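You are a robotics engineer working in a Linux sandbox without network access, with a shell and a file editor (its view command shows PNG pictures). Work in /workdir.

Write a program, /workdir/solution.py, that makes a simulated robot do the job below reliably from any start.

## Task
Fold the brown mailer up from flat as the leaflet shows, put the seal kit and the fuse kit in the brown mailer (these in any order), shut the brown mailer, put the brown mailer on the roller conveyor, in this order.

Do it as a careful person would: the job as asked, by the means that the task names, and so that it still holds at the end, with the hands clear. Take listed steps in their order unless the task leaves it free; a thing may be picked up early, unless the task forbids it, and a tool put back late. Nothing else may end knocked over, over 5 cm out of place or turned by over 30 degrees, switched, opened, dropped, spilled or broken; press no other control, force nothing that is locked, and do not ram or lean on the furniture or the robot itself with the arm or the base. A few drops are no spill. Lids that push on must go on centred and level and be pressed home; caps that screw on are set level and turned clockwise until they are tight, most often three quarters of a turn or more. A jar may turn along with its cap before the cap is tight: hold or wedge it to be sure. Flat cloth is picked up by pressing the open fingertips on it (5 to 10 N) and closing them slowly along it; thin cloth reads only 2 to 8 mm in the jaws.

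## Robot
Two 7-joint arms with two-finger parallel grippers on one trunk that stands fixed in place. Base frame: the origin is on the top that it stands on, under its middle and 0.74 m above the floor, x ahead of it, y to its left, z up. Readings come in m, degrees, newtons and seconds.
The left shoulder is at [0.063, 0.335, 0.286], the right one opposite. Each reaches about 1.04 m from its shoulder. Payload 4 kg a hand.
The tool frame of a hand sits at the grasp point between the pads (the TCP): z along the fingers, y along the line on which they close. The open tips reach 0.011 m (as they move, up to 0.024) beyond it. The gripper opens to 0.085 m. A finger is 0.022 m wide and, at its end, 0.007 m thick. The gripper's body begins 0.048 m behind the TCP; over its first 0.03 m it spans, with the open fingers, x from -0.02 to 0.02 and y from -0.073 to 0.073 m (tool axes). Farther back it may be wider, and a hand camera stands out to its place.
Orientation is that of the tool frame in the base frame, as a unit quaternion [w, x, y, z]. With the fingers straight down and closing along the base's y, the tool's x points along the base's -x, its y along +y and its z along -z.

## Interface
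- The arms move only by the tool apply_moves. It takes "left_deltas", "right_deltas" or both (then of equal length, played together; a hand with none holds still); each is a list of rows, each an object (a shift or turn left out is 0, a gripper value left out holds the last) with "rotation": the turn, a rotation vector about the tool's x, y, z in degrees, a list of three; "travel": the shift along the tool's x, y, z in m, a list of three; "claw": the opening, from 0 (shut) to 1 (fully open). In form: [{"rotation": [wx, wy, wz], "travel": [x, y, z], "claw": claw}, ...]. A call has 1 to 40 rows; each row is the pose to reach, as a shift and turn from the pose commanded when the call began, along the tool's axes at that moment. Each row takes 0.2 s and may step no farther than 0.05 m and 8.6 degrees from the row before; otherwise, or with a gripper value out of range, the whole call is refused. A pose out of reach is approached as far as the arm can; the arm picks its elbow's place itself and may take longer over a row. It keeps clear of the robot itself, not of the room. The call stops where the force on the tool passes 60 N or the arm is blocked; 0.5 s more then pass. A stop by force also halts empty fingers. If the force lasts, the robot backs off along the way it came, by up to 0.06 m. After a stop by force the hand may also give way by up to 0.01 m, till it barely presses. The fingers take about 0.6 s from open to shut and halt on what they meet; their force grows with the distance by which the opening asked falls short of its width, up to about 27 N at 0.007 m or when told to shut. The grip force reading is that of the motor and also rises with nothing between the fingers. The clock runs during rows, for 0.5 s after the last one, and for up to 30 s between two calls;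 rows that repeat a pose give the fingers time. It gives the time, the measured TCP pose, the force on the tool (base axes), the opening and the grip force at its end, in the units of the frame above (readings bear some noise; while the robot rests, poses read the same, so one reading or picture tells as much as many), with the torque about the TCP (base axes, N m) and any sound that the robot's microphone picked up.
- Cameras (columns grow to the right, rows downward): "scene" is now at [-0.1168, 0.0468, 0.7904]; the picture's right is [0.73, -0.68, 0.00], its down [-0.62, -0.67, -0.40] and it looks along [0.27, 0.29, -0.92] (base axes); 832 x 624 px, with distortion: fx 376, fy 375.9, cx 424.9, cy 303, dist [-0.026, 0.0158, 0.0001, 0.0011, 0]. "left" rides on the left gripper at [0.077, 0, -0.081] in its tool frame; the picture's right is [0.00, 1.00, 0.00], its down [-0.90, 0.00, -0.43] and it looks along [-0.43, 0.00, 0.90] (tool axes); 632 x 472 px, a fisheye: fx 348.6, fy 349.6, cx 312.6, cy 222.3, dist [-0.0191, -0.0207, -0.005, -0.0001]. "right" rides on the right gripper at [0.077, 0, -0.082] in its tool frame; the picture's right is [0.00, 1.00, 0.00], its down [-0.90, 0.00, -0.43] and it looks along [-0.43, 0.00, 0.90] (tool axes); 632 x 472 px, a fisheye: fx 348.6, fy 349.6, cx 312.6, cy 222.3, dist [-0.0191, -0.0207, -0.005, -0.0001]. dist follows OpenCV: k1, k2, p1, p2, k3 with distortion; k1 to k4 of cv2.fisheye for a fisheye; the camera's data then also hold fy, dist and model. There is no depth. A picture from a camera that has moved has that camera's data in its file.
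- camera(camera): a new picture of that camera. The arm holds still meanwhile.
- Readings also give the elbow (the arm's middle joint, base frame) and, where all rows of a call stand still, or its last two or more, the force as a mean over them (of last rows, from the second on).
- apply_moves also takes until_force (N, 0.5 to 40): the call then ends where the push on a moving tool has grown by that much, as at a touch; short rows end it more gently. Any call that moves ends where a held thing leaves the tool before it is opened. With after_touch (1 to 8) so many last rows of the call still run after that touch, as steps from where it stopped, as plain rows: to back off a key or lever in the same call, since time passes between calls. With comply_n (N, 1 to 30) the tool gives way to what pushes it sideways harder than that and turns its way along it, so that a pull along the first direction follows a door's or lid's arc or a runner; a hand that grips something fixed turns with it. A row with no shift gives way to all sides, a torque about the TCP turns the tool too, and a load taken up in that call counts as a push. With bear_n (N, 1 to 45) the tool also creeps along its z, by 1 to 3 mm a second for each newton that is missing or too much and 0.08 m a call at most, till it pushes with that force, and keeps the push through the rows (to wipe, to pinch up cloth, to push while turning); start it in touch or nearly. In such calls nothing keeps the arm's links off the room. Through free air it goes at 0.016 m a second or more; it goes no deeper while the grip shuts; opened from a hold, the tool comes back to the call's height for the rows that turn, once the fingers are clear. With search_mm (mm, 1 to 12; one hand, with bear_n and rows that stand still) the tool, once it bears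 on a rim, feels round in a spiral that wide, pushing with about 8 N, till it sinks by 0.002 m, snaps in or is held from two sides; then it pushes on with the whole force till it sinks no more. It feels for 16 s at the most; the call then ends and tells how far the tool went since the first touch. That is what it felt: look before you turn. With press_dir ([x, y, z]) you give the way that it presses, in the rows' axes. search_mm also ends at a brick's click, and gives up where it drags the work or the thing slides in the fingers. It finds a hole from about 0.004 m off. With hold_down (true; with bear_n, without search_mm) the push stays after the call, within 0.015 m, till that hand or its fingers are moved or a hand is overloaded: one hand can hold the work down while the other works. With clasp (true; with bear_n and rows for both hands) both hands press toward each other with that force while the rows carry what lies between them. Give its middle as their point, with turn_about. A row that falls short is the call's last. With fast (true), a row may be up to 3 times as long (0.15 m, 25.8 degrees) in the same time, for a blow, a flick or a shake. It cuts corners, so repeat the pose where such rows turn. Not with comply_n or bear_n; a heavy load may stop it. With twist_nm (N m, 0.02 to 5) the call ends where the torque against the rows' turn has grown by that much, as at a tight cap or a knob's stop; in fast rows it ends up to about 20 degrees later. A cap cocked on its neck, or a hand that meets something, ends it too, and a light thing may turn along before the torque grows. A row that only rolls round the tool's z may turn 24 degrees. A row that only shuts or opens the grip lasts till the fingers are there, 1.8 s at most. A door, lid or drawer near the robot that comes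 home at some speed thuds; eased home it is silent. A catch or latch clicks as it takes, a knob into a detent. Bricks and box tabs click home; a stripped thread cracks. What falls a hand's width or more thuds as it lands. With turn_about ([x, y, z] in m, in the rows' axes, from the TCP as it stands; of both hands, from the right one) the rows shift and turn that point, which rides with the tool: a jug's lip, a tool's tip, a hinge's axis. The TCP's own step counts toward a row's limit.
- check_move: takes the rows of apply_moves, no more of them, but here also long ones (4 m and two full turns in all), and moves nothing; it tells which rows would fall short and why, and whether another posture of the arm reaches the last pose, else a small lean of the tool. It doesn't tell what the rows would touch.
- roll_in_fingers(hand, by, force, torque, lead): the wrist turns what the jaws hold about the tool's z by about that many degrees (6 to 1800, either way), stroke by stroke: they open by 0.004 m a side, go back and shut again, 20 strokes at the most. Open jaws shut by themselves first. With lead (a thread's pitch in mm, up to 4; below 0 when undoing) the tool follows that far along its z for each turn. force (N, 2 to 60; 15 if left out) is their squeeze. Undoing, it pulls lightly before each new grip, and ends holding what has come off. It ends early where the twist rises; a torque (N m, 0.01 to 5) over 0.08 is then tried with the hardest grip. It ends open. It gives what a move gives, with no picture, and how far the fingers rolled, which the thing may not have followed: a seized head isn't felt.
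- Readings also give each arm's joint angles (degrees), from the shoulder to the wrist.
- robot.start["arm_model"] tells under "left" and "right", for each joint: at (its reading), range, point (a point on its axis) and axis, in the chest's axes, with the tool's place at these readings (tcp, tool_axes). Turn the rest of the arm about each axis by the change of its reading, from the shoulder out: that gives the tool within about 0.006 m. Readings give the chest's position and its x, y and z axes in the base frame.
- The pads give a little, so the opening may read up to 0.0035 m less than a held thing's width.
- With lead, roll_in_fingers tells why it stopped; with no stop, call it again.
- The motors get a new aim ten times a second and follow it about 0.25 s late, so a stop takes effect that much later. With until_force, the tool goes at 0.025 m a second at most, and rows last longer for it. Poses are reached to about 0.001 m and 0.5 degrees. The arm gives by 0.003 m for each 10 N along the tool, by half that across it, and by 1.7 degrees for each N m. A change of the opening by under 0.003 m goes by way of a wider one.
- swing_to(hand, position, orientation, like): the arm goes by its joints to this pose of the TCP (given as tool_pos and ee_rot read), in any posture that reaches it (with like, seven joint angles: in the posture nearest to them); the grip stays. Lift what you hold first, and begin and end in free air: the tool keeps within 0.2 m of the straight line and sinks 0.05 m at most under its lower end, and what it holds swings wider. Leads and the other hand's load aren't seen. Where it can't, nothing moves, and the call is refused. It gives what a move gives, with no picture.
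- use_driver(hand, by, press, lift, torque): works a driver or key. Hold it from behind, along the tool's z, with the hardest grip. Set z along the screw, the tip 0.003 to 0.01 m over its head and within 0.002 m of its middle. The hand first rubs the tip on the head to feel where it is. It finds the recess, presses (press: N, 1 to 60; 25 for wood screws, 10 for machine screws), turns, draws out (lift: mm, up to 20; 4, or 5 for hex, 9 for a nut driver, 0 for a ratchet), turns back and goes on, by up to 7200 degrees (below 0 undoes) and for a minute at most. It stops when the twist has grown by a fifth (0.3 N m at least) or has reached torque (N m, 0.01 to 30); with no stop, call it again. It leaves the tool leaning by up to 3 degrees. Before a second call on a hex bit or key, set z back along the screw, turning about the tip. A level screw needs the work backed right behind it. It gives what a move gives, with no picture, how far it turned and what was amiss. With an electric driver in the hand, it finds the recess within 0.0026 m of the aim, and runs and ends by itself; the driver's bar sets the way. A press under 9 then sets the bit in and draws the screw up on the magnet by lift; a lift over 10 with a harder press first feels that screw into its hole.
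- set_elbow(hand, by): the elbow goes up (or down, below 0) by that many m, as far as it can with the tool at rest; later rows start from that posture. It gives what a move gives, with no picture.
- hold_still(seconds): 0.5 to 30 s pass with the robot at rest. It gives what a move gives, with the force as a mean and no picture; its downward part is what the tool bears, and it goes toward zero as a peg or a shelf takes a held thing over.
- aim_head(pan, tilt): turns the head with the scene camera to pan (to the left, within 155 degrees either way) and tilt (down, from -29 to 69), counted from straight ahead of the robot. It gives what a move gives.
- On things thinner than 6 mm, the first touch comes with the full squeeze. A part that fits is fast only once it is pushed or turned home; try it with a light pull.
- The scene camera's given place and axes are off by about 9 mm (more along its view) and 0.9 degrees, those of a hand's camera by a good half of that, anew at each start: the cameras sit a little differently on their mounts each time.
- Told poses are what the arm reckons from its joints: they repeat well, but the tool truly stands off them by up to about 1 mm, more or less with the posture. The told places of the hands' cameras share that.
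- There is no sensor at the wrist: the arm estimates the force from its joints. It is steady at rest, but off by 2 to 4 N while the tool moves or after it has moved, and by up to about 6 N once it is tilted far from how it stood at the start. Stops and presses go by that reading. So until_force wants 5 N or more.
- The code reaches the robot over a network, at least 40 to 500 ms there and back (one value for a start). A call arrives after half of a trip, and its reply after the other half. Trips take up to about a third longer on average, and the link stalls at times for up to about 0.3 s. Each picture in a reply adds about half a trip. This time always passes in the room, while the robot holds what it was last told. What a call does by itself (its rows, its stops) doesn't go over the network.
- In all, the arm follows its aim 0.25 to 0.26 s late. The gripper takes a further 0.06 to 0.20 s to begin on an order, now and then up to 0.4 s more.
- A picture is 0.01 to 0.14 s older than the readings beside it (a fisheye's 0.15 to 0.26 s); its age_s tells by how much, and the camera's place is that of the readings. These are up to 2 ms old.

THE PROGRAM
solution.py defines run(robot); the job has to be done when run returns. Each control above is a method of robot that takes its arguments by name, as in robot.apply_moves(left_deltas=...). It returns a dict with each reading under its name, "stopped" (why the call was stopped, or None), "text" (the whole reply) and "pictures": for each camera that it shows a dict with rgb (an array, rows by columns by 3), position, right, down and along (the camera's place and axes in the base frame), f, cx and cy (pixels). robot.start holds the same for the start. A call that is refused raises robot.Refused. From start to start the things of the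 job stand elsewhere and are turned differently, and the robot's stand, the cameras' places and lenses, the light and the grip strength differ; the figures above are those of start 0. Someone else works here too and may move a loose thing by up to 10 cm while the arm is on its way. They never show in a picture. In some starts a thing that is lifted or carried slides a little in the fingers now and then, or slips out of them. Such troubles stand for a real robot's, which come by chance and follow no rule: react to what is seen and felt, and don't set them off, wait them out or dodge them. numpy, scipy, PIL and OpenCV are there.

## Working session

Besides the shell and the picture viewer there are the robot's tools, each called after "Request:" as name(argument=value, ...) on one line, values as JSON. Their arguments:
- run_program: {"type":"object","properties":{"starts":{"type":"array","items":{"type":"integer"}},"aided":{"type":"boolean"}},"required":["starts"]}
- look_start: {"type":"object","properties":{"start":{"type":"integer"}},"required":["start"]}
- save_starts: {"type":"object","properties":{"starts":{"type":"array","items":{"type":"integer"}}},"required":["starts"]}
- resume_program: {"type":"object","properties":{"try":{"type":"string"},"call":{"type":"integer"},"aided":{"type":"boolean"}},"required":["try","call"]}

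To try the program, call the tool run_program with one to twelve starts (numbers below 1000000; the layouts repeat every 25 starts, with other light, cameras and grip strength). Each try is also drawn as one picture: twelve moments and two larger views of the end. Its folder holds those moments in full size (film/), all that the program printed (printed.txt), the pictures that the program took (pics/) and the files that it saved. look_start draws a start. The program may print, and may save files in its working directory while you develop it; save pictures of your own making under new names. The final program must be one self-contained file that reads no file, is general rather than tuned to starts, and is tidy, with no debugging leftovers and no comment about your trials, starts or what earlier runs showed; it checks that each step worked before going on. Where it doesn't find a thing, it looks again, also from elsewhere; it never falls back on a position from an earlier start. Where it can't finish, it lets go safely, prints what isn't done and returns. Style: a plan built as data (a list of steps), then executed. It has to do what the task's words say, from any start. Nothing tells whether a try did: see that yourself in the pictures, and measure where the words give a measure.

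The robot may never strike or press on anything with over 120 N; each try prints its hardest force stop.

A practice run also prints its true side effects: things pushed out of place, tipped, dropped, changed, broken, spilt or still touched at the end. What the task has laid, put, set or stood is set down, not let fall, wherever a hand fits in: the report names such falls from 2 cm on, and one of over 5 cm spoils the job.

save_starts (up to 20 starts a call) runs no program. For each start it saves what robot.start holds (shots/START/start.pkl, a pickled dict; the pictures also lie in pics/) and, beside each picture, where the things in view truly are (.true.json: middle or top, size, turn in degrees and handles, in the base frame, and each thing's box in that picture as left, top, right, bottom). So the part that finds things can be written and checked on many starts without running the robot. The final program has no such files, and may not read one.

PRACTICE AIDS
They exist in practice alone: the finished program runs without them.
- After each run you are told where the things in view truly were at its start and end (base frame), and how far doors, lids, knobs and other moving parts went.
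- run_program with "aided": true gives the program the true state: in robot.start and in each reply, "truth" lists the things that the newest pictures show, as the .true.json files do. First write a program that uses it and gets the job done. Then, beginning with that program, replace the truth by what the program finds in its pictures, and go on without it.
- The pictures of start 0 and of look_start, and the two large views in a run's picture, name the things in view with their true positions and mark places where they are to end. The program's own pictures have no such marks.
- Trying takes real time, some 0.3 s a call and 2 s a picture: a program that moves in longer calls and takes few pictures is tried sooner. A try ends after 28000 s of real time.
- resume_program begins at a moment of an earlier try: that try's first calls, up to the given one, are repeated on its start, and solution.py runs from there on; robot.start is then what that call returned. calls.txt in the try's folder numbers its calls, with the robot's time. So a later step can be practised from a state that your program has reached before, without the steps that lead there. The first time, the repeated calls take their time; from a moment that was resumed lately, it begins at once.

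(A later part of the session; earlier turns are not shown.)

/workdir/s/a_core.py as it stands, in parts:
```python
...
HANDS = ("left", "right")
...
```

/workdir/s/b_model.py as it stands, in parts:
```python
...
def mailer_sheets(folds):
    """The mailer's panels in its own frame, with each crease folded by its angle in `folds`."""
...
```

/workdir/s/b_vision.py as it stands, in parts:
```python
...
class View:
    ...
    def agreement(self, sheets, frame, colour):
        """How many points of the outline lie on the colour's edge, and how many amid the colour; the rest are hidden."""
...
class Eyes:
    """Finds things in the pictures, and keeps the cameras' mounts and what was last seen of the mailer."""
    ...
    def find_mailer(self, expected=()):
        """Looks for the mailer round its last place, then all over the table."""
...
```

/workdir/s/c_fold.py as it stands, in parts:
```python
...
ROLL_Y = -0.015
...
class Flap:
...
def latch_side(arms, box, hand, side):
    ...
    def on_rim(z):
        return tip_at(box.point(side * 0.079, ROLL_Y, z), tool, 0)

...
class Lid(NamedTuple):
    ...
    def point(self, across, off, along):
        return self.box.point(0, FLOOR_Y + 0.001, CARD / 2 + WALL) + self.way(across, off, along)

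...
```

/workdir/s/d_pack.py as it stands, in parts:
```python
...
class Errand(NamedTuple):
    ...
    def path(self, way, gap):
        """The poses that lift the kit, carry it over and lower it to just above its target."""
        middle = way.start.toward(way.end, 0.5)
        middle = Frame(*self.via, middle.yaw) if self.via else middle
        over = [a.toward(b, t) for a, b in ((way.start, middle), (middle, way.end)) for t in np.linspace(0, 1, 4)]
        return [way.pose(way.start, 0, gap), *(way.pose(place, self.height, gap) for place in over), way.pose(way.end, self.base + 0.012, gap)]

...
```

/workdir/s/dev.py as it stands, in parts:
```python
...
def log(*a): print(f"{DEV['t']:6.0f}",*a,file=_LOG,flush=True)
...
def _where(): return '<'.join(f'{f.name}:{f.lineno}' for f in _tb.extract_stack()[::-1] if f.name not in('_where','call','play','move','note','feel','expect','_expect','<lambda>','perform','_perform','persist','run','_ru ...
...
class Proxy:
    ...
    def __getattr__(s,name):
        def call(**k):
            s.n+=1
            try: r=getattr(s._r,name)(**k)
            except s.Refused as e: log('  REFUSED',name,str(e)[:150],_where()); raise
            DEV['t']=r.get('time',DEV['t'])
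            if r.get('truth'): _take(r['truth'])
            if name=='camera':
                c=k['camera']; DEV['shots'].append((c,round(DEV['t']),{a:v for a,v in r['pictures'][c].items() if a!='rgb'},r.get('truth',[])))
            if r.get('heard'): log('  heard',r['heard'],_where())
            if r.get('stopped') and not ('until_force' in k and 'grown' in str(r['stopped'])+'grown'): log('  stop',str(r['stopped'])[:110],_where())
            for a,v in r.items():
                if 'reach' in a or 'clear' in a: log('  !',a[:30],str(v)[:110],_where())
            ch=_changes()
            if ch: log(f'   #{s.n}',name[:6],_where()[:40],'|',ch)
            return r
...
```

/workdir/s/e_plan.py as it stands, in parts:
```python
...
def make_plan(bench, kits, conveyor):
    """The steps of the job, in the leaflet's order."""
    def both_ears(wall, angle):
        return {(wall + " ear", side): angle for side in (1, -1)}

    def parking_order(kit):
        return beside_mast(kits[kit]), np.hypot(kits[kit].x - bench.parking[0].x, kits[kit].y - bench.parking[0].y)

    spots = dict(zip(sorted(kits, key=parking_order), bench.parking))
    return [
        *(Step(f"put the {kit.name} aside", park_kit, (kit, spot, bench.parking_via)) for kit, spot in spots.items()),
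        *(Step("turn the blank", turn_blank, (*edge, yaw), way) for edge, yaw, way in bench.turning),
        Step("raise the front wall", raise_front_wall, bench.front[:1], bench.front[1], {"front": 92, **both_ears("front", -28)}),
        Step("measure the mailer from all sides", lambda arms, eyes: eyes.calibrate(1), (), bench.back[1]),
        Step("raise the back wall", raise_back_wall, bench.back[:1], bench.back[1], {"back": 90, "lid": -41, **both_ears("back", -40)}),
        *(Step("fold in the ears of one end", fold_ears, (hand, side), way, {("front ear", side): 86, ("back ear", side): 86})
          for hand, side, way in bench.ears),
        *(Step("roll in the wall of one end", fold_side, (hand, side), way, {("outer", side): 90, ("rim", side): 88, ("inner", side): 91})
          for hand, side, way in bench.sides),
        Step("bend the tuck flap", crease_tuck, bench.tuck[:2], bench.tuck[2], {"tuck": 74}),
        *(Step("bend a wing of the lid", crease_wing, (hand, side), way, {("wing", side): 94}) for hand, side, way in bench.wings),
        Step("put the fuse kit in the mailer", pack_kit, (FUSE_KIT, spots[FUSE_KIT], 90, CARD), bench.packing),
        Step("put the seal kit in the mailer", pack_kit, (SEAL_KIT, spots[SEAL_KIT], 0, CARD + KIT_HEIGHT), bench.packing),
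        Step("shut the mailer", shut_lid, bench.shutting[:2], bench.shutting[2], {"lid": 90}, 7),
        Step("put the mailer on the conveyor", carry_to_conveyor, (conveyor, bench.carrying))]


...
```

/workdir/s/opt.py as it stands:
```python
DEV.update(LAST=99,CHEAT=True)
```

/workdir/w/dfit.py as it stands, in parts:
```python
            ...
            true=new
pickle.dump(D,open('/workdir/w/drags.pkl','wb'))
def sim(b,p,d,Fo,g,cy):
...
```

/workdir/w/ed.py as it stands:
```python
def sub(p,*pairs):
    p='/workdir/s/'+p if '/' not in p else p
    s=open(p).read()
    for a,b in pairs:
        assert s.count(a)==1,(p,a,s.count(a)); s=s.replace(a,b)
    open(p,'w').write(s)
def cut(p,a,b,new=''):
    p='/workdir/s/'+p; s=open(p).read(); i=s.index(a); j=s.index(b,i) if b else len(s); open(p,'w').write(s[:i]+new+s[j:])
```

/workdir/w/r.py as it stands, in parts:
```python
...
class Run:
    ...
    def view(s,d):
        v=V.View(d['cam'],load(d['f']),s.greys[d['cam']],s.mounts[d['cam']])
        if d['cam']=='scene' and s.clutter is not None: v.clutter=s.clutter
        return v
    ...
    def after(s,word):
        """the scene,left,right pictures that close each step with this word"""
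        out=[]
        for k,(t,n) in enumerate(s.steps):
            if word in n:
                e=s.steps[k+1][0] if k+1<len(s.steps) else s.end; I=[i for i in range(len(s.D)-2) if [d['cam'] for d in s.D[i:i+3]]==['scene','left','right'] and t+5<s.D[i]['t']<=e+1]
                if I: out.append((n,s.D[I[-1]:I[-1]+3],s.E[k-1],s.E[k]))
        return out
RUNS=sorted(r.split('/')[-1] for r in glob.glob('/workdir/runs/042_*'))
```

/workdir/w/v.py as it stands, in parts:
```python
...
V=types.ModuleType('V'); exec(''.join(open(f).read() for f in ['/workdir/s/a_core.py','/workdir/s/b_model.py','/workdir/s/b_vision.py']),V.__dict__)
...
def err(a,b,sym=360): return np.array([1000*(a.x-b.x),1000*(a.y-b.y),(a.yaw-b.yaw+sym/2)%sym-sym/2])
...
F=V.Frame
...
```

```bash
cd /workdir; python3 - <<'E'
import sys; sys.path.insert(0,'/workdir/w')
from ed import *
sub('e_plan.py',('{"lid": 90}, 7)','{"lid": 90, "tuck": 89, "back": 91}, 7)'))
E
cd w; cat > /tmp/t.py <<'E'
import sys; sys.path.insert(0,'/workdir/w')
from r import *
for run in RUNS+['040_start12','040_start45','040_start46']:
    R=Run(run)
    for n,ds,e0,e1 in R.after('shut'):
        e=V.Eyes.__new__(V.Eyes); e.folds=dict(e0['folds']); e.box=F(*e1['box']); e.sittings=[1]; e.views_from=lambda *a:[]; P={x['cam']:x for x in ds}; e.view=lambda c:R.view(P[c])
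        try: b=e.find_mailer({"lid": 90, "tuck": 89, "back": 91})
        except V.Trouble: print(run,'not found'); continue
        print(run,n[-7:],{k:round(e.folds[k]) for k in('lid','tuck','back','front')},err(b,ds[0]['pose']).round(1),*R.view(ds[0]).agreement(V.mailer_sheets(e.folds),b,V.BROWN))
E
python3 /tmp/t.py; sed -n '/== .*shut/,$p' ../runs/040_start12/log.txt | cut -c1-140 | head -24
```

```text
042_start25 ft', 1) {'lid': 89, 'tuck': 87, 'back': 92, 'front': 90} [-0.6  0.5 -0.4] 293 0
042_start26 ft', 1) {'lid': 89, 'tuck': 87, 'back': 92, 'front': 91} [-0.6 -1.1  0.1] 278 0
042_start27 ft', 1) {'lid': 89, 'tuck': 87, 'back': 92, 'front': 89} [ 1.5 -0.7 -0.1] 275 0
042_start28 ft', 1) {'lid': 89, 'tuck': 87, 'back': 92, 'front': 89} [ 0.   0.5 -0.1] 283 0
042_start29 ft', 1) {'lid': 89, 'tuck': 87, 'back': 92, 'front': 91} [ 0.7  0.5 -0.1] 283 0
042_start37 ft', 1) {'lid': 89, 'tuck': 87, 'back': 92, 'front': 92} [0.9 0.1 0.5] 276 0
042_start40 ft', 1) {'lid': 89, 'tuck': 87, 'back': 92, 'front': 90} [ 0.5 -0.  -0.2] 280 0
042_start48 ft', 1) {'lid': 89, 'tuck': 87, 'back': 92, 'front': 90} [-1.  -0.6  0.1] 277 0
042_start57 ft', 1) {'lid': 89, 'tuck': 87, 'back': 92, 'front': 90} [ 0.  -0.6  0.4] 280 0
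042_start69 ft', 1) {'lid': 89, 'tuck': 87, 'back': 92, 'front': 88} [ 0.5  0.9 -0.3] 276 0
040_start12 ft', 1) {'lid': 56, 'tuck': 19, 'back': 93, 'front': 91} [2.9 0.7 0.8] 287 0
040_start12 ) AGAIN {'lid': 49, 'tuck': 60, 'back': 93, 'front': 91} [2.9 1.5 0.8] 277 0
040_start45 ft', 1) {'lid': 89, 'tuck': 87, 'back': 92, 'front': 92} [1.3 0.9 0.6] 277 0
040_start46 ft', 1) {'lid': 89, 'tuck': 87, 'back': 92, 'front': 90} [ 0.5  0.3 -0.4] 272 0
  1400 == #560 shut the mailer ('left', 1) 
  1400   find (0.198 0.002 -89.4) e(2.4 0.7 0.6) fe+=84/90 fe-=84/89 be+=84/89 be-=84/89 r-=88/93 i-=91/87 r+=88/92 tuck=80/74 cpu0.2
  1421   confirm (315, 0) (83, 14) e(2.4 0.7 0.6)
  1433   confirm (310, 0) (53, 12) e(2.4 0.7 0.6)
  1436    #576 apply_ shut_lid:1082 |  tuck=81
  1445    #577 apply_ shut_lid:1083 |  back=90 lid=45 tuck=74
  1446    #578 apply_ shut_lid:1083 |  lid=52
  1452    #581 apply_ shut_lid:1087 |  tuck=82
  1454    #582 apply_ shut_lid:1087 |  tuck=98
  1456    #583 apply_ shut_lid:1087 |  tuck=117
  1458    #584 apply_ shut_lid:1087 |  lid=54 tuck=114
  1460    #585 apply_ shut_lid:1087 |  lid=61 tuck=110
  1462    #586 apply_ shut_lid:1089 |  tuck=74
  1464    #587 apply_ shut_lid:1089 |  lid=74
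  1465    #588 apply_ shut_lid:1089 |  lid=82 tuck=62 at(0.194 0.001 -89.3)
  1467    #589 apply_ shut_lid:1089 |  lid=85 tuck=42
  1478    #592 hold_s wait:293<shut_lid:1091 |  tuck=40
  1480    #593 apply_ shut_lid:1092 |  lid=53 tuck=60 at(0.191 0.002 -88.9)
  1501   find (0.194 0.003 -88.1) e(2.5 0.7 0.9) fe+=84/90 fe-=84/90 back=87/91 lid=60/53 be+=84/90 be-=84/89 r-=88/93 i-=91/87 r+=88/92 tuc
  1501   BADFOLD tuck 80 60
  1501   EXPECT these folds are not as they should be: ['lid'] 
  1501 == #602 shut the mailer ('left', 1) AGAIN
  1501   find (0.188 0.003 -88.2) e(-2.5 0.5 0.8) fe+=84/90 fe-=84/90 lid=58/53 be+=84/90 be-=84/89 r-=88/93 i-=91/87 r+=88/92 w-=100/96 cpu
  1514    #608 apply_ travel:319<slide:1165<bring:1186 |  lid=71 tuck=62
```

```bash
cd /workdir; for d in runs/042_*; do echo -n "${d#runs/042_start}: "; sed -n '/== .*shut/,/== .*conveyor/p' $d/log.txt | grep -E "shut_lid:11(0[5-9]|1)" | grep -v stop | sed 's/.*shut_lid:11\(..\).*|/\1/; s/tuck=/t/; s/lid=/L/; s/back=/b/; s/front=/f/; s/at([^)]*)/@/; s/  */ /g' | tr '\n' '|'; echo; done; sed -n 1100,1110p runs/042_start25/solution.py | cut -c1-110; sed -n '/seal kit aside/,/turn the/p' runs/042_start28/log.txt | cut -c1-130 | head -20
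```

```text
25: 05 L56|05 L59 t95|05 t117|05 L62|05 L69 t111|07 L73 t101|07 L80 t97 @|07 L85 t94|07 L91 t89|08 b91|
26: 05 L57 t96|05 t112|05 t119|05 L61|05 L67 t112|07 L72 t101|07 L80 t97 @|07 L85 t94|07 L91 t88|08 b91|
27: 05 L56 t80|05 t99|05 t120|05 L59 t123|05 L65 t111|07 L70 t103|07 L79 t99 @|07 L85 t94|07 L91 t89|
28: 05 L57|05 t96|05 t116|05 t121 L60 w-=95|05 t112 L67|07 t102 L72|07 t98 L80 @|07 t94 L85|07 t89 L90|
29: 05 t77|05 t99|05 t114|05 L57 t119|05 L60|05 L68 t113|07 L71 t101|07 L79 t98 @|07 L85 t94|07 L91 t89|
37: 05 L56 t78|05 t98|05 t119|05 L60|05 L67 t116|07 L71 t102|07 L80 t98 @|07 L85 t94|07 L91 t89|
40: 05 L56|05 t94|05 t116|05 L62 t119|05 L68 t110|07 L72 t102|07 L80 t98|07 L85 t94|07 L91 t89|
48: 05 L56|05 L58 t100|05 t113|05 t123|05 L61 t119|05 L68|07 L72 t101|07 L80 t97 @|07 L86 t93|07 L91 t88|08 b91|
57: 05 L55|05 t79|05 t98|05 t118|05 L61|05 L67 t112|07 L70 t102|07 L79 t98 @|07 L84 t94|07 L90 t89|
69: 05 L55|05 L58 t95|05 t114|05 t120|05 L62|05 L68 t115|07 L72 t102|07 L80 t98|07 L86 t94|07 L91 t88|
    arms.move(hand, pushing(start, 0.088))
    arms.move(hand, *[pushing(a, 0.088) for a in np.linspace(start, 56, 22)], step=0.008)
    arms.move(hand, pushing(56, 0.088, 0.05), pause=1)
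    for fold in ((56, 55, 0.034, 0), (57, 75, 0.034, 0), (58, 95, 0.033, -3), (58, 114, 0.031, -5), (63, 112, 
                 (69, 106, 0.026, -5)):
        arms.move(hand, tucking(*fold), step=0.003, pause=2)
    for push in ((77, 0.052, 0.075), (82, 0.07, 0.06), (87, 0.075, 0.052), (92, 0.075, 0.052)):
        arms.move(hand, pushing(*push), step=0.004, pause=1)
    arms.let_go()
    arms.wait(8)
    arms.move(hand, arms.aim[hand].shifted(0.06 * UP), step=0.01)
   164 == #75 put the seal kit aside  
   186   kit right seal kit (0.016 0.157 171.8) e(-0.1 1.6 -0.2)
   197   slip 0.0 true [ 0.1 -0.5  1.5] tilt 0
   206   kit right seal kit (0.171 0.156 170.8) e(-0.1 1.2 -0.2)
   218   kit right seal kit (0.171 0.156 170.8) e(-0.1 1.5 -0.2)
   222   EXPECT the fingers came down on the seal kit move_kit:1299<park_kit:1321
   240 == #108 put the seal kit aside  AGAIN
   240   find (0.033 -0.165 259.8) e(-0.2 0.5 -0.2)  cpu0.3
   240   kit scene seal kit (0.183 0.205 169.1) e(2.1 -1.0 -0.9)
   261   kit right seal kit (0.181 0.207 170.1) e(0.0 1.1 0.1)
   275   slip 2.0 true [2.  1.  0.5] tilt 0
   284   kit right seal kit (0.581 0.200 90.4) e(0.8 -0.1 -0.6)
   298 == #135 turn the blank  
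```

```bash
cd /workdir; for d in runs/042_*; do echo -n "${d#runs/042_start}: "; grep -E "heard|latch_side|== .*roll" $d/log.txt | sed -E 's/.*== .*\((.*)\).*/\n   [\1]/; s/.*heard (.*) (latch|roll)_side:([0-9]+).*/<\1 \3>/; s/.*heard (.*) [a-z_]*:[0-9]+.*/<<\1>>/; s/.*latch_side:([0-9]+).*\|/\1/; s/at\([^)]*\)//; s/  */ /g' | tr '\n' ' ' | sed 's/left//; s/right//g' | cut -c1-330; echo; done; sed -n 983,992p runs/042_start25/solution.py | cut -c1-120
```

```text
25:   ['', -1] <click, click 984> 984 r-=80 i-=100   ['', 1] <click, click 984> 984 i+=99 r+=82 988 i+=86 r+=94 

26:   ['', -1] <click, click 984> 984 r-=81 i-=100 988 r-=87 i-=93   ['', 1] <click, click 984> 984 r+=82 i+=98 988 r+=89 i+=92 

27:   ['', -1] <click, click 984> 984 r-=81 i-=99 988 r-=84 i-=95   ['', 1] <click, click 983> 983 r+=81 i+=99 988 r+=94 i+=86 

28:   ['', -1] <click, click 984> 984 r-=84 i-=96 988 r-=89 i-=92   ['', 1] <click, click 984> 984 r+=81 i+=99 988 r+=89 i+=92 

29:   ['', -1] <click, click 984> 984 r-=81 i-=99 988 r-=94 i-=86   ['', 1] <click, click 984> 984 r+=80 i+=100 988 r+=93 i+=87 

37:   ['', -1] 983 r-=73 <click, click 984> 984 r-=81 i-=99 988 r-=91 i-=90   ['', 1] <click, click 983> 983 r+=80 i+=101 988 r+=89 i+=92 

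40:   ['', -1] 984 i-=104 r-=76 <click, click 988> 988 i-=88 r-=93   ['', 1] 984 r+=77 i+=104 <click, click 988> 988 r+=87 i+=94 

48:   ['', -1] 984 r-=77 i-=103 <click, click 988> 988 r-=86 i-=94   ['', 1] <click, click 983> 983 r+=80 i+=100 988 r+=89 i+=91 

57:   ['', -1] <click, click 984> 984 r-=81 i-=99 988 r-=84 i-=96   ['', 1] <click, click 984> 984 r+=80 i+=100 988 r+=86 i+=94 

69:   ['', -1] <click, click 984> 984 r-=80 i-=100   ['', 1] <click, click 984> 984 r+=82 i+=99 988 r+=92 i+=88 

        arms.move(hand, astride(0.009, 0), step=0.002, pause=2)
        arms.move(hand, astride(0.009, 0.005), astride(0.007, 0.005), astride(0.007, 0.008), step=0.001, pause=3)
        arms.move(hand, astride(0.012, 0.03), pause=2)
        arms.move(hand, astride(0.085, 0.03))
        arms.move(hand, on_rim(0.085), pause=2)
        arms.move(hand, on_rim(0.066), on_rim(0.053), step=0.003, pause=2)
        arms.move(hand, on_rim(0.085))
        if arms.sounds.count("click") >= 2:
            return
        arms.move(hand, astride(0.085, 0.05), pause=1)
```

```bash
cd /workdir; python3 - <<'E'
import sys; sys.path.insert(0,'/workdir/w')
from ed import *
sub('c_fold.py',('box.point(side * 0.079, ROLL_Y, z)','box.point(side * 0.0805, ROLL_Y, z)'),('on_rim(0.066), on_rim(0.053)','on_rim(0.066), on_rim(0.051)'))
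sub('dev.py',("""if ch: log(f'   #{s.n}',name[:6],_where()[:40],'|',ch)""","""if ch or ('latch_side' in _where() and min(r.get(h+'_force',[0,0,0])[2] for h in HANDS)>15): log(f'   #{s.n}',name[:6],_where()[:40],'|',ch,*['F%.0f'%np.linalg.norm(r[h+'_force']) for h in HANDS if h+'_force' in r])"""))
E
echo "DEV.update(LAST=99,CHEAT=False)" > s/opt.py; sh w/mk; cp -r s old/s_run043
```

```text
(no output)
```

Request:
run_program(starts=[55,56,58,59,60,61,63,64,66,67,68,52], aided=true)

```text
start 55: the program ran to its end; ended at 1576 s after 709 calls; force stops 0; side effects: none; picture: runs/043_start55/film.png
truly, at the start (base frame, m): brown mailer middle [0.204, 0.269, 0.002], turned 113.0 degrees; seal kit middle [0.245, -0.077, 0.009], turned -50.0 degrees; brown mailer inside top [0.2, 0.267, 0.003], turned 113.0 degrees; fuse kit middle [0.086, -0.198, 0.009], turned -12.0 degrees; roller conveyor top [0.085, 0.625, 0.05], turned 90.0 degrees; brown mailer left front ear middle [0.322, 0.2, 0.002], turned to -0.0 degrees (shut 90.0, open 0.0); brown mailer left inner wall middle [0.275, 0.1, 0.002], turned to 0.0 degrees (shut 90.0, open 0.0); brown mailer left wall top middle [0.262, 0.129, 0.002], turned to 0.0 degrees (shut 90.0, open 0.0); brown mailer left outer wall middle [0.25, 0.16, 0.002], turned to -0.0 degrees (shut 90.0, open 0.0); first dispatch roller middle [0.287, 0.625, 0.038], turned to 0.0 degrees (shut 0.0, open 360.0); second dispatch roller middle [0.256, 0.625, 0.038], turned to 0.0 degrees (shut 0.0, open 360.0); brown mailer right front ear middle [0.238, 0.4, 0.002], turned to -0.0 degrees (shut 90.0, open 0.0); third dispatch roller middle [0.225, 0.625, 0.038], turned to 0.0 degrees (shut 0.0, open 360.0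); brown mailer front wall middle [0.281, 0.301, 0.002], turned to 0.0 degrees (shut 90.0, open 0.0); brown mailer left back ear middle [0.17, 0.137, 0.002], turned to 0.0 degrees (shut 90.0, open 0.0); fourth dispatch roller middle [0.194, 0.625, 0.038], turned to 0.0 degrees (shut 0.0, open 360.0)
truly, at the end (base frame, m): brown mailer middle [0.183, 0.623, 0.052], turned -90.0 degrees; roller conveyor top [0.085, 0.625, 0.05], turned 90.0 degrees; brown mailer right wall top middle [0.183, 0.538, 0.11], turned to 93.2 degrees (shut 90.0, open 0.0); brown mailer right lid wing middle [0.183, 0.548, 0.088], turned to 95.0 degrees (shut 90.0, open 0.0); brown mailer right outer wall middle [0.183, 0.535, 0.081], turned to 89.6 degrees (shut 90.0, open 0.0); brown mailer back wall middle [0.236, 0.623, 0.081], turned to 91.3 degrees (shut 90.0, open 0.0); brown mailer lid middle [0.183, 0.623, 0.109], turned to 90.2 degrees (shut 90.0, open 0.0); first dispatch roller middle [0.287, 0.625, 0.038], turned to 0.0 degrees (shut 0.0, open 360.0); second dispatch roller middle [0.256, 0.625, 0.038], turned to 0.0 degrees (shut 0.0, open 360.0); third dispatch roller middle [0.225, 0.625, 0.038], turned to -1.8 degrees (shut 0.0, open 360.0); brown mailer left wall top middle [0.183, 0.708, 0.11], turned to 92.8 degrees (shut 90.0, open 0.0); fourth dispatch roller middle [0.194, 0.625, 0.038], turned to -1.6 degrees (shut 0.0, open 360.0); brown mailer front wall middle [0.128, 0.623, 0.081], turned to 88.0 degrees (shut 90.0, open 0.0); brown mailer left inner wall middle [0.183, 0.705, 0.081], turned to 86.5 degrees (shut 90.0, open 0.0); fifth dispatch roller middle [0.163, 0.625, 0.038], turned to -1.5 degrees (shut 0.0, open 360.0); brown mailer left outer wall middle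 [0.183, 0.712, 0.081], turned to 89.5 degrees (shut 90.0, open 0.0)
truly, parts that move: brown mailer left front ear turns from 90 (shut) to 0 (open) degrees: -0 at the start, -53.6 to 151.4 on the way, 89.4 at the end; brown mailer left inner wall turns from 90 (shut) to 0 (open) degrees: 0 at the start, 0 to 109.8 on the way, 86.5 at the end; brown mailer left wall top turns from 90 (shut) to 0 (open) degrees: 0 at the start, 0 to 97.7 on the way, 92.8 at the end; brown mailer left outer wall turns from 90 (shut) to 0 (open) degrees: -0 at the start, -0 to 90.4 on the way, 89.5 at the end; first dispatch roller turns from 0 (shut) to 360 (open) degrees: 0 at the start, 0 to 0 on the way, 0 at the end; second dispatch roller turns from 0 (shut) to 360 (open) degrees: 0 at the start, 0 to 0 on the way, 0 at the end; brown mailer right front ear turns from 90 (shut) to 0 (open) degrees: -0 at the start, -53.6 to 153.1 on the way, 89.5 at the end; third dispatch roller turns from 0 (shut) to 360 (open) degrees: 0 at the start, -1.8 to 0 on the way, -1.8 at the end
Could not put the fuse kit aside: the fuse kit did not get there: stopped in row 9 (left hand): the held thing left the tool; the commanded pose is now the measured one.
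Could not bend a wing of the lid: the mailer is not where it was.
The mailer is folded, packed, shut and on the conveyor.

start 56: the program ran to its end; ended at 1493 s after 663 calls; force stops 0; side effects: none; picture: runs/043_start56/film.png
truly, at the start (base frame, m): brown mailer middle [0.276, 0.264, 0.002], turned 89.0 degrees; seal kit middle [0.242, -0.097, 0.009], turned -35.0 degrees; brown mailer inside top [0.272, 0.264, 0.003], turned 89.0 degrees; fuse kit middle [0.131, -0.151, 0.009], turned -84.0 degrees; roller conveyor top [0.085, 0.625, 0.05], turned 90.0 degrees; brown mailer left inner wall middle [0.272, 0.081, 0.002], turned to 0.0 degrees (shut 90.0, open 0.0); brown mailer left front ear middle [0.356, 0.153, 0.002], turned to -0.0 degrees (shut 90.0, open 0.0); first dispatch roller middle [0.287, 0.625, 0.038], turned to 0.0 degrees (shut 0.0, open 360.0); brown mailer left wall top middle [0.273, 0.113, 0.002], turned to 0.0 degrees (shut 90.0, open 0.0); brown mailer left outer wall middle [0.274, 0.146, 0.002], turned to -0.0 degrees (shut 90.0, open 0.0); second dispatch roller middle [0.256, 0.625, 0.038], turned to 0.0 degrees (shut 0.0, open 360.0); third dispatch roller middle [0.225, 0.625, 0.038], turned to 0.0 degrees (shut 0.0, open 360.0); brown mailer left back ear middle [0.192, 0.157, 0.002], turned to 0.0 degrees (shut 90.0, open 0.0); brown mailer front wall middle [0.359, 0.262, 0.002], turned to -0.0 degrees (shut 90.0, open 0.0); fourth dispatch roller middle [0.194, 0.625, 0.038], turned to 0.0 degrees (shut 0.0, open 360.0); brown mailer right inner wall middle [0.28, 0.447, 0.002], turned to 0.0 degrees (shut 90.0, open 0.0)
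truly, at the end (base frame, m): roller conveyor top [0.085, 0.625, 0.05], turned 90.0 degrees; brown mailer right wall top middle [0.179, 0.542, 0.11], turned to 92.9 degrees (shut 90.0, open 0.0); brown mailer right lid wing middle [0.179, 0.552, 0.088], turned to 94.1 degrees (shut 90.0, open 0.0); brown mailer right outer wall middle [0.179, 0.539, 0.081], turned to 89.5 degrees (shut 90.0, open 0.0); brown mailer back wall middle [0.233, 0.627, 0.081], turned to 91.3 degrees (shut 90.0, open 0.0); brown mailer lid middle [0.179, 0.627, 0.109], turned to 89.9 degrees (shut 90.0, open 0.0); first dispatch roller middle [0.287, 0.625, 0.038], turned to 0.0 degrees (shut 0.0, open 360.0); second dispatch roller middle [0.256, 0.625, 0.038], turned to 0.0 degrees (shut 0.0, open 360.0); third dispatch roller middle [0.225, 0.625, 0.038], turned to -0.3 degrees (shut 0.0, open 360.0); fourth dispatch roller middle [0.194, 0.625, 0.038], turned to -0.9 degrees (shut 0.0, open 360.0); brown mailer left wall top middle [0.179, 0.712, 0.11], turned to 93.3 degrees (shut 90.0, open 0.0); brown mailer front wall middle [0.124, 0.627, 0.081], turned to 87.8 degrees (shut 90.0, open 0.0); fifth dispatch roller middle [0.163, 0.625, 0.038], turned to -2.0 degrees (shut 0.0, open 360.0); brown mailer left inner wall middle [0.179, 0.708, 0.081], turned to 86.0 degrees (shut 90.0, open 0.0); brown mailer left outer wall middle [0.179, 0.716, 0.081], turned to 89.6 degrees (shut 90.0, open 0.0); sixth dispatch roller middle [0.132, 0.625, 0.038], turned to -2.9 degrees (shut 0.0, open 360.0)
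truly, parts that move: brown mailer left inner wall turns from 90 (shut) to 0 (open) degrees: 0 at the start, 0 to 108.4 on the way, 86 at the end; brown mailer left front ear turns from 90 (shut) to 0 (open) degrees: -0 at the start, -54.7 to 152.6 on the way, 89.5 at the end; first dispatch roller turns from 0 (shut) to 360 (open) degrees: 0 at the start, 0 to 0 on the way, 0 at the end; brown mailer left wall top turns from 90 (shut) to 0 (open) degrees: 0 at the start, 0 to 98.4 on the way, 93.3 at the end; brown mailer left outer wall turns from 90 (shut) to 0 (open) degrees: -0 at the start, -0 to 90.4 on the way, 89.6 at the end; second dispatch roller turns from 0 (shut) to 360 (open) degrees: 0 at the start, 0 to 0 on the way, 0 at the end; third dispatch roller turns from 0 (shut) to 360 (open) degrees: 0 at the start, -0.3 to 0 on the way, -0.3 at the end; brown mailer left back ear turns from 90 (shut) to 0 (open) degrees: 0 at the start, -71.7 to 153.6 on the way, 89.4 at the end
The mailer is folded, packed, shut and on the conveyor.

start 58: the program ran to its end; ended at 1579 s after 655 calls; force stops 0; side effects: none; picture: runs/043_start58/film.png
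truly, at the start (base frame, m): brown mailer middle [0.245, 0.203, 0.002], turned 94.0 degrees; seal kit middle [0.252, -0.099, 0.009], turned 68.0 degrees; brown mailer inside top [0.241, 0.203, 0.003], turned 94.0 degrees; fuse kit middle [0.114, -0.093, 0.009], turned 96.0 degrees; roller conveyor top [0.085, 0.625, 0.05], turned 90.0 degrees; brown mailer left front ear middle [0.334, 0.1, 0.002], turned to -0.0 degrees (shut 90.0, open 0.0); brown mailer left inner wall middle [0.256, 0.02, 0.002], turned to 0.0 degrees (shut 90.0, open 0.0); brown mailer left wall top middle [0.254, 0.052, 0.002], turned to 0.0 degrees (shut 90.0, open 0.0); brown mailer left outer wall middle [0.252, 0.085, 0.002], turned to -0.0 degrees (shut 90.0, open 0.0); brown mailer front wall middle [0.328, 0.208, 0.002], turned to 0.0 degrees (shut 90.0, open 0.0); first dispatch roller middle [0.287, 0.625, 0.038], turned to 0.0 degrees (shut 0.0, open 360.0); brown mailer left back ear middle [0.17, 0.089, 0.002], turned to 0.0 degrees (shut 90.0, open 0.0); second dispatch roller middle [0.256, 0.625, 0.038], turned to 0.0 degrees (shut 0.0, open 360.0); third dispatch roller middle [0.225, 0.625, 0.038], turned to 0.0 degrees (shut 0.0, open 360.0); fourth dispatch roller middle [0.194, 0.625, 0.038], turned to 0.0 degrees (shut 0.0, open 360.0); brown mailer back wall middle [0.161, 0.198, 0.002], turned to -0.0 degrees (shut 90.0, open 0.0)
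truly, at the end (base frame, m): brown mailer middle [0.181, 0.622, 0.052], turned -91.0 degrees; roller conveyor top [0.085, 0.625, 0.05], turned 90.0 degrees; brown mailer right wall top middle [0.18, 0.537, 0.11], turned to 93.3 degrees (shut 90.0, open 0.0); brown mailer right lid wing middle [0.181, 0.548, 0.088], turned to 96.2 degrees (shut 90.0, open 0.0); brown mailer right outer wall middle [0.18, 0.534, 0.081], turned to 89.5 degrees (shut 90.0, open 0.0); brown mailer back wall middle [0.234, 0.622, 0.081], turned to 91.3 degrees (shut 90.0, open 0.0); brown mailer lid middle [0.181, 0.622, 0.109], turned to 90.2 degrees (shut 90.0, open 0.0); first dispatch roller middle [0.287, 0.625, 0.038], turned to 0.0 degrees (shut 0.0, open 360.0); second dispatch roller middle [0.256, 0.625, 0.038], turned to 0.0 degrees (shut 0.0, open 360.0); third dispatch roller middle [0.225, 0.625, 0.038], turned to -2.8 degrees (shut 0.0, open 360.0); brown mailer left wall top middle [0.182, 0.708, 0.11], turned to 93.0 degrees (shut 90.0, open 0.0); fourth dispatch roller middle [0.194, 0.625, 0.038], turned to -3.1 degrees (shut 0.0, open 360.0); brown mailer front wall middle [0.126, 0.623, 0.081], turned to 88.2 degrees (shut 90.0, open 0.0); brown mailer left inner wall middle [0.182, 0.704, 0.081], turned to 86.3 degrees (shut 90.0, open 0.0); fifth dispatch roller middle [0.163, 0.625, 0.038], turned to -3.4 degrees (shut 0.0, open 360.0); brown mailer left outer wall middle [0.182, 0.711, 0.081], turned to 89.6 degrees (shut 90.0, open 0.0)
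truly, parts that move: brown mailer left front ear turns from 90 (shut) to 0 (open) degrees: -0 at the start, -53.7 to 151.7 on the way, 89.5 at the end; brown mailer left inner wall turns from 90 (shut) to 0 (open) degrees: 0 at the start, 0 to 110.3 on the way, 86.3 at the end; brown mailer left wall top turns from 90 (shut) to 0 (open) degrees: 0 at the start, 0 to 95.9 on the way, 93 at the end; brown mailer left outer wall turns from 90 (shut) to 0 (open) degrees: -0 at the start, -0 to 90.4 on the way, 89.6 at the end; brown mailer front wall turns from 90 (shut) to 0 (open) degrees: 0 at the start, 0 to 153.4 on the way, 88.2 at the end; first dispatch roller turns from 0 (shut) to 360 (open) degrees: 0 at the start, 0 to 0 on the way, 0 at the end; brown mailer left back ear turns from 90 (shut) to 0 (open) degrees: 0 at the start, -72 to 151.7 on the way, 89.4 at the end; second dispatch roller turns from 0 (shut) to 360 (open) degrees: 0 at the start, 0 to 0 on the way, 0 at the end
The mailer is folded, packed, shut and on the conveyor.

start 59: the program ran to its end; ended at 1496 s after 656 calls; force stops 0; side effects: none; picture: runs/043_start59/film.png
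truly, at the start (base frame, m): brown mailer middle [0.242, 0.232, 0.002], turned 73.0 degrees; seal kit middle [0.103, -0.105, 0.009], turned 1.0 degrees; brown mailer inside top [0.238, 0.234, 0.003], turned 73.0 degrees; fuse kit middle [0.281, -0.095, 0.009], turned 59.0 degrees; roller conveyor top [0.085, 0.625, 0.05], turned 90.0 degrees; brown mailer left front ear middle [0.288, 0.104, 0.002], turned to -0.0 degrees (shut 90.0, open 0.0); first dispatch roller middle [0.287, 0.625, 0.038], turned to 0.0 degrees (shut 0.0, open 360.0); brown mailer right inner wall middle [0.296, 0.407, 0.002], turned to 0.0 degrees (shut 90.0, open 0.0); second dispatch roller middle [0.256, 0.625, 0.038], turned to 0.0 degrees (shut 0.0, open 360.0); brown mailer right wall top middle [0.286, 0.377, 0.002], turned to 0.0 degrees (shut 90.0, open 0.0); brown mailer left inner wall middle [0.187, 0.058, 0.002], turned to 0.0 degrees (shut 90.0, open 0.0); brown mailer right front ear middle [0.352, 0.312, 0.002], turned to -0.0 degrees (shut 90.0, open 0.0); brown mailer left wall top middle [0.197, 0.088, 0.002], turned to 0.0 degrees (shut 90.0, open 0.0); brown mailer left outer wall middle [0.207, 0.12, 0.002], turned to -0.0 degrees (shut 90.0, open 0.0); brown mailer right outer wall middle [0.277, 0.345, 0.002], turned to -0.0 degrees (shut 90.0, open 0.0); third dispatch roller middle [0.225, 0.625, 0.038], turned to 0.0 degrees (shut 0.0, open 360.0)
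truly, at the end (base frame, m): roller conveyor top [0.085, 0.625, 0.05], turned 90.0 degrees; brown mailer right wall top middle [0.181, 0.539, 0.11], turned to 93.9 degrees (shut 90.0, open 0.0); brown mailer right lid wing middle [0.182, 0.549, 0.087], turned to 94.1 degrees (shut 90.0, open 0.0); brown mailer right outer wall middle [0.181, 0.536, 0.081], turned to 89.6 degrees (shut 90.0, open 0.0); brown mailer back wall middle [0.235, 0.624, 0.081], turned to 91.3 degrees (shut 90.0, open 0.0); brown mailer lid middle [0.182, 0.625, 0.109], turned to 90.4 degrees (shut 90.0, open 0.0); first dispatch roller middle [0.287, 0.625, 0.038], turned to 0.0 degrees (shut 0.0, open 360.0); second dispatch roller middle [0.256, 0.625, 0.038], turned to 0.0 degrees (shut 0.0, open 360.0); third dispatch roller middle [0.225, 0.625, 0.038], turned to -2.2 degrees (shut 0.0, open 360.0); brown mailer left wall top middle [0.182, 0.71, 0.11], turned to 93.2 degrees (shut 90.0, open 0.0); fourth dispatch roller middle [0.194, 0.625, 0.038], turned to -2.3 degrees (shut 0.0, open 360.0); brown mailer tuck flap middle [0.13, 0.625, 0.081], turned to 89.1 degrees (shut 90.0, open 0.0); brown mailer front wall middle [0.126, 0.625, 0.081], turned to 86.9 degrees (shut 90.0, open 0.0); brown mailer left inner wall middle [0.182, 0.706, 0.081], turned to 86.1 degrees (shut 90.0, open 0.0); fifth dispatch roller middle [0.163, 0.625, 0.038], turned to -3.3 degrees (shut 0.0, open 360.0); brown mailer left outer wall middle [0.182, 0.713, 0.081], turned to 89.6 degrees (shut 90.0, open 0.0)
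truly, parts that move: brown mailer left front ear turns from 90 (shut) to 0 (open) degrees: -0 at the start, -51.8 to 152.9 on the way, 89.4 at the end; first dispatch roller turns from 0 (shut) to 360 (open) degrees: 0 at the start, 0 to 0 on the way, 0 at the end; brown mailer right inner wall turns from 90 (shut) to 0 (open) degrees: 0 at the start, 0 to 110.4 on the way, 85.4 at the end; second dispatch roller turns from 0 (shut) to 360 (open) degrees: 0 at the start, 0 to 0 on the way, 0 at the end; brown mailer right wall top turns from 90 (shut) to 0 (open) degrees: 0 at the start, 0 to 98.8 on the way, 93.9 at the end; brown mailer left inner wall turns from 90 (shut) to 0 (open) degrees: 0 at the start, 0 to 110 on the way, 86.1 at the end; brown mailer right front ear turns from 90 (shut) to 0 (open) degrees: -0 at the start, -51.8 to 154 on the way, 89.4 at the end; brown mailer left wall top turns from 90 (shut) to 0 (open) degrees: 0 at the start, 0 to 97.5 on the way, 93.2 at the end
The mailer is folded, packed, shut and on the conveyor.

start 60: the program ran to its end; ended at 1523 s after 672 calls; force stops 0; side effects: none; picture: runs/043_start60/film.png
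truly, at the start (base frame, m): brown mailer middle [0.22, 0.19, 0.002], turned 128.0 degrees; seal kit middle [0.24, -0.12, 0.009], turned -69.0 degrees; brown mailer inside top [0.217, 0.188, 0.003], turned 128.0 degrees; fuse kit middle [0.034, -0.141, 0.009], turned 77.0 degrees; roller conveyor top [0.085, 0.625, 0.05], turned 90.0 degrees; brown mailer left inner wall middle [0.332, 0.045, 0.002], turned to 0.0 degrees (shut 90.0, open 0.0); brown mailer left wall top middle [0.312, 0.071, 0.002], turned to 0.0 degrees (shut 90.0, open 0.0); brown mailer left outer wall middle [0.292, 0.097, 0.002], turned to -0.0 degrees (shut 90.0, open 0.0); brown mailer left front ear middle [0.352, 0.154, 0.002], turned to -0.0 degrees (shut 90.0, open 0.0); brown mailer left back ear middle [0.222, 0.054, 0.002], turned to 0.0 degrees (shut 90.0, open 0.0); brown mailer left lid wing middle [0.149, 0.011, 0.002], turned to 0.0 degrees (shut 90.0, open 0.0); brown mailer front wall middle [0.286, 0.241, 0.002], turned to 0.0 degrees (shut 90.0, open 0.0); brown mailer back wall middle [0.154, 0.139, 0.002], turned to -0.0 degrees (shut 90.0, open 0.0); brown mailer lid middle [0.089, 0.089, 0.002], turned to -0.0 degrees (shut 90.0, open 0.0); first dispatch roller middle [0.287, 0.625, 0.038], turned to 0.0 degrees (shut 0.0, open 360.0); second dispatch roller middle [0.256, 0.625, 0.038], turned to 0.0 degrees (shut 0.0, open 360.0)
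truly, at the end (base frame, m): brown mailer inside top [0.186, 0.625, 0.053], turned -90.0 degrees; roller conveyor top [0.085, 0.625, 0.05], turned 90.0 degrees; brown mailer right wall top middle [0.182, 0.54, 0.11], turned to 93.4 degrees (shut 90.0, open 0.0); brown mailer right lid wing middle [0.182, 0.55, 0.087], turned to 94.3 degrees (shut 90.0, open 0.0); brown mailer right outer wall middle [0.182, 0.536, 0.081], turned to 89.6 degrees (shut 90.0, open 0.0); brown mailer back wall middle [0.235, 0.625, 0.081], turned to 91.3 degrees (shut 90.0, open 0.0); brown mailer lid middle [0.182, 0.625, 0.109], turned to 90.5 degrees (shut 90.0, open 0.0); first dispatch roller middle [0.287, 0.625, 0.038], turned to 0.0 degrees (shut 0.0, open 360.0); second dispatch roller middle [0.256, 0.625, 0.038], turned to 0.0 degrees (shut 0.0, open 360.0); third dispatch roller middle [0.225, 0.625, 0.038], turned to -2.6 degrees (shut 0.0, open 360.0); brown mailer left wall top middle [0.182, 0.71, 0.11], turned to 92.7 degrees (shut 90.0, open 0.0); fourth dispatch roller middle [0.194, 0.625, 0.038], turned to -3.0 degrees (shut 0.0, open 360.0); brown mailer front wall middle [0.127, 0.625, 0.081], turned to 87.6 degrees (shut 90.0, open 0.0); brown mailer left inner wall middle [0.182, 0.706, 0.081], turned to 86.6 degrees (shut 90.0, open 0.0); fifth dispatch roller middle [0.163, 0.625, 0.038], turned to -4.3 degrees (shut 0.0, open 360.0); brown mailer left outer wall middle [0.182, 0.713, 0.081], turned to 89.5 degrees (shut 90.0, open 0.0)
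truly, parts that move: brown mailer left inner wall turns from 90 (shut) to 0 (open) degrees: 0 at the start, 0 to 108.9 on the way, 86.6 at the end; brown mailer left wall top turns from 90 (shut) to 0 (open) degrees: 0 at the start, 0 to 96.1 on the way, 92.7 at the end; brown mailer left outer wall turns from 90 (shut) to 0 (open) degrees: -0 at the start, -0 to 90.4 on the way, 89.5 at the end; brown mailer left front ear turns from 90 (shut) to 0 (open) degrees: -0 at the start, -54 to 150 on the way, 89.5 at the end; brown mailer left back ear turns from 90 (shut) to 0 (open) degrees: 0 at the start, -71.6 to 152.3 on the way, 89.4 at the end; brown mailer left lid wing turns from 90 (shut) to 0 (open) degrees: 0 at the start, 0 to 162.9 on the way, 93.9 at the end; brown mailer front wall turns from 90 (shut) to 0 (open) degrees: 0 at the start, 0 to 153.2 on the way, 87.6 at the end; brown mailer back wall turns from 90 (shut) to 0 (open) degrees: -0 at the start, -0 to 158.9 on the way, 91.3 at the end
The mailer is folded, packed, shut and on the conveyor.

start 61: the program ran to its end; ended at 1706 s after 693 calls; force stops 0; side effects: none; picture: runs/043_start61/film.png
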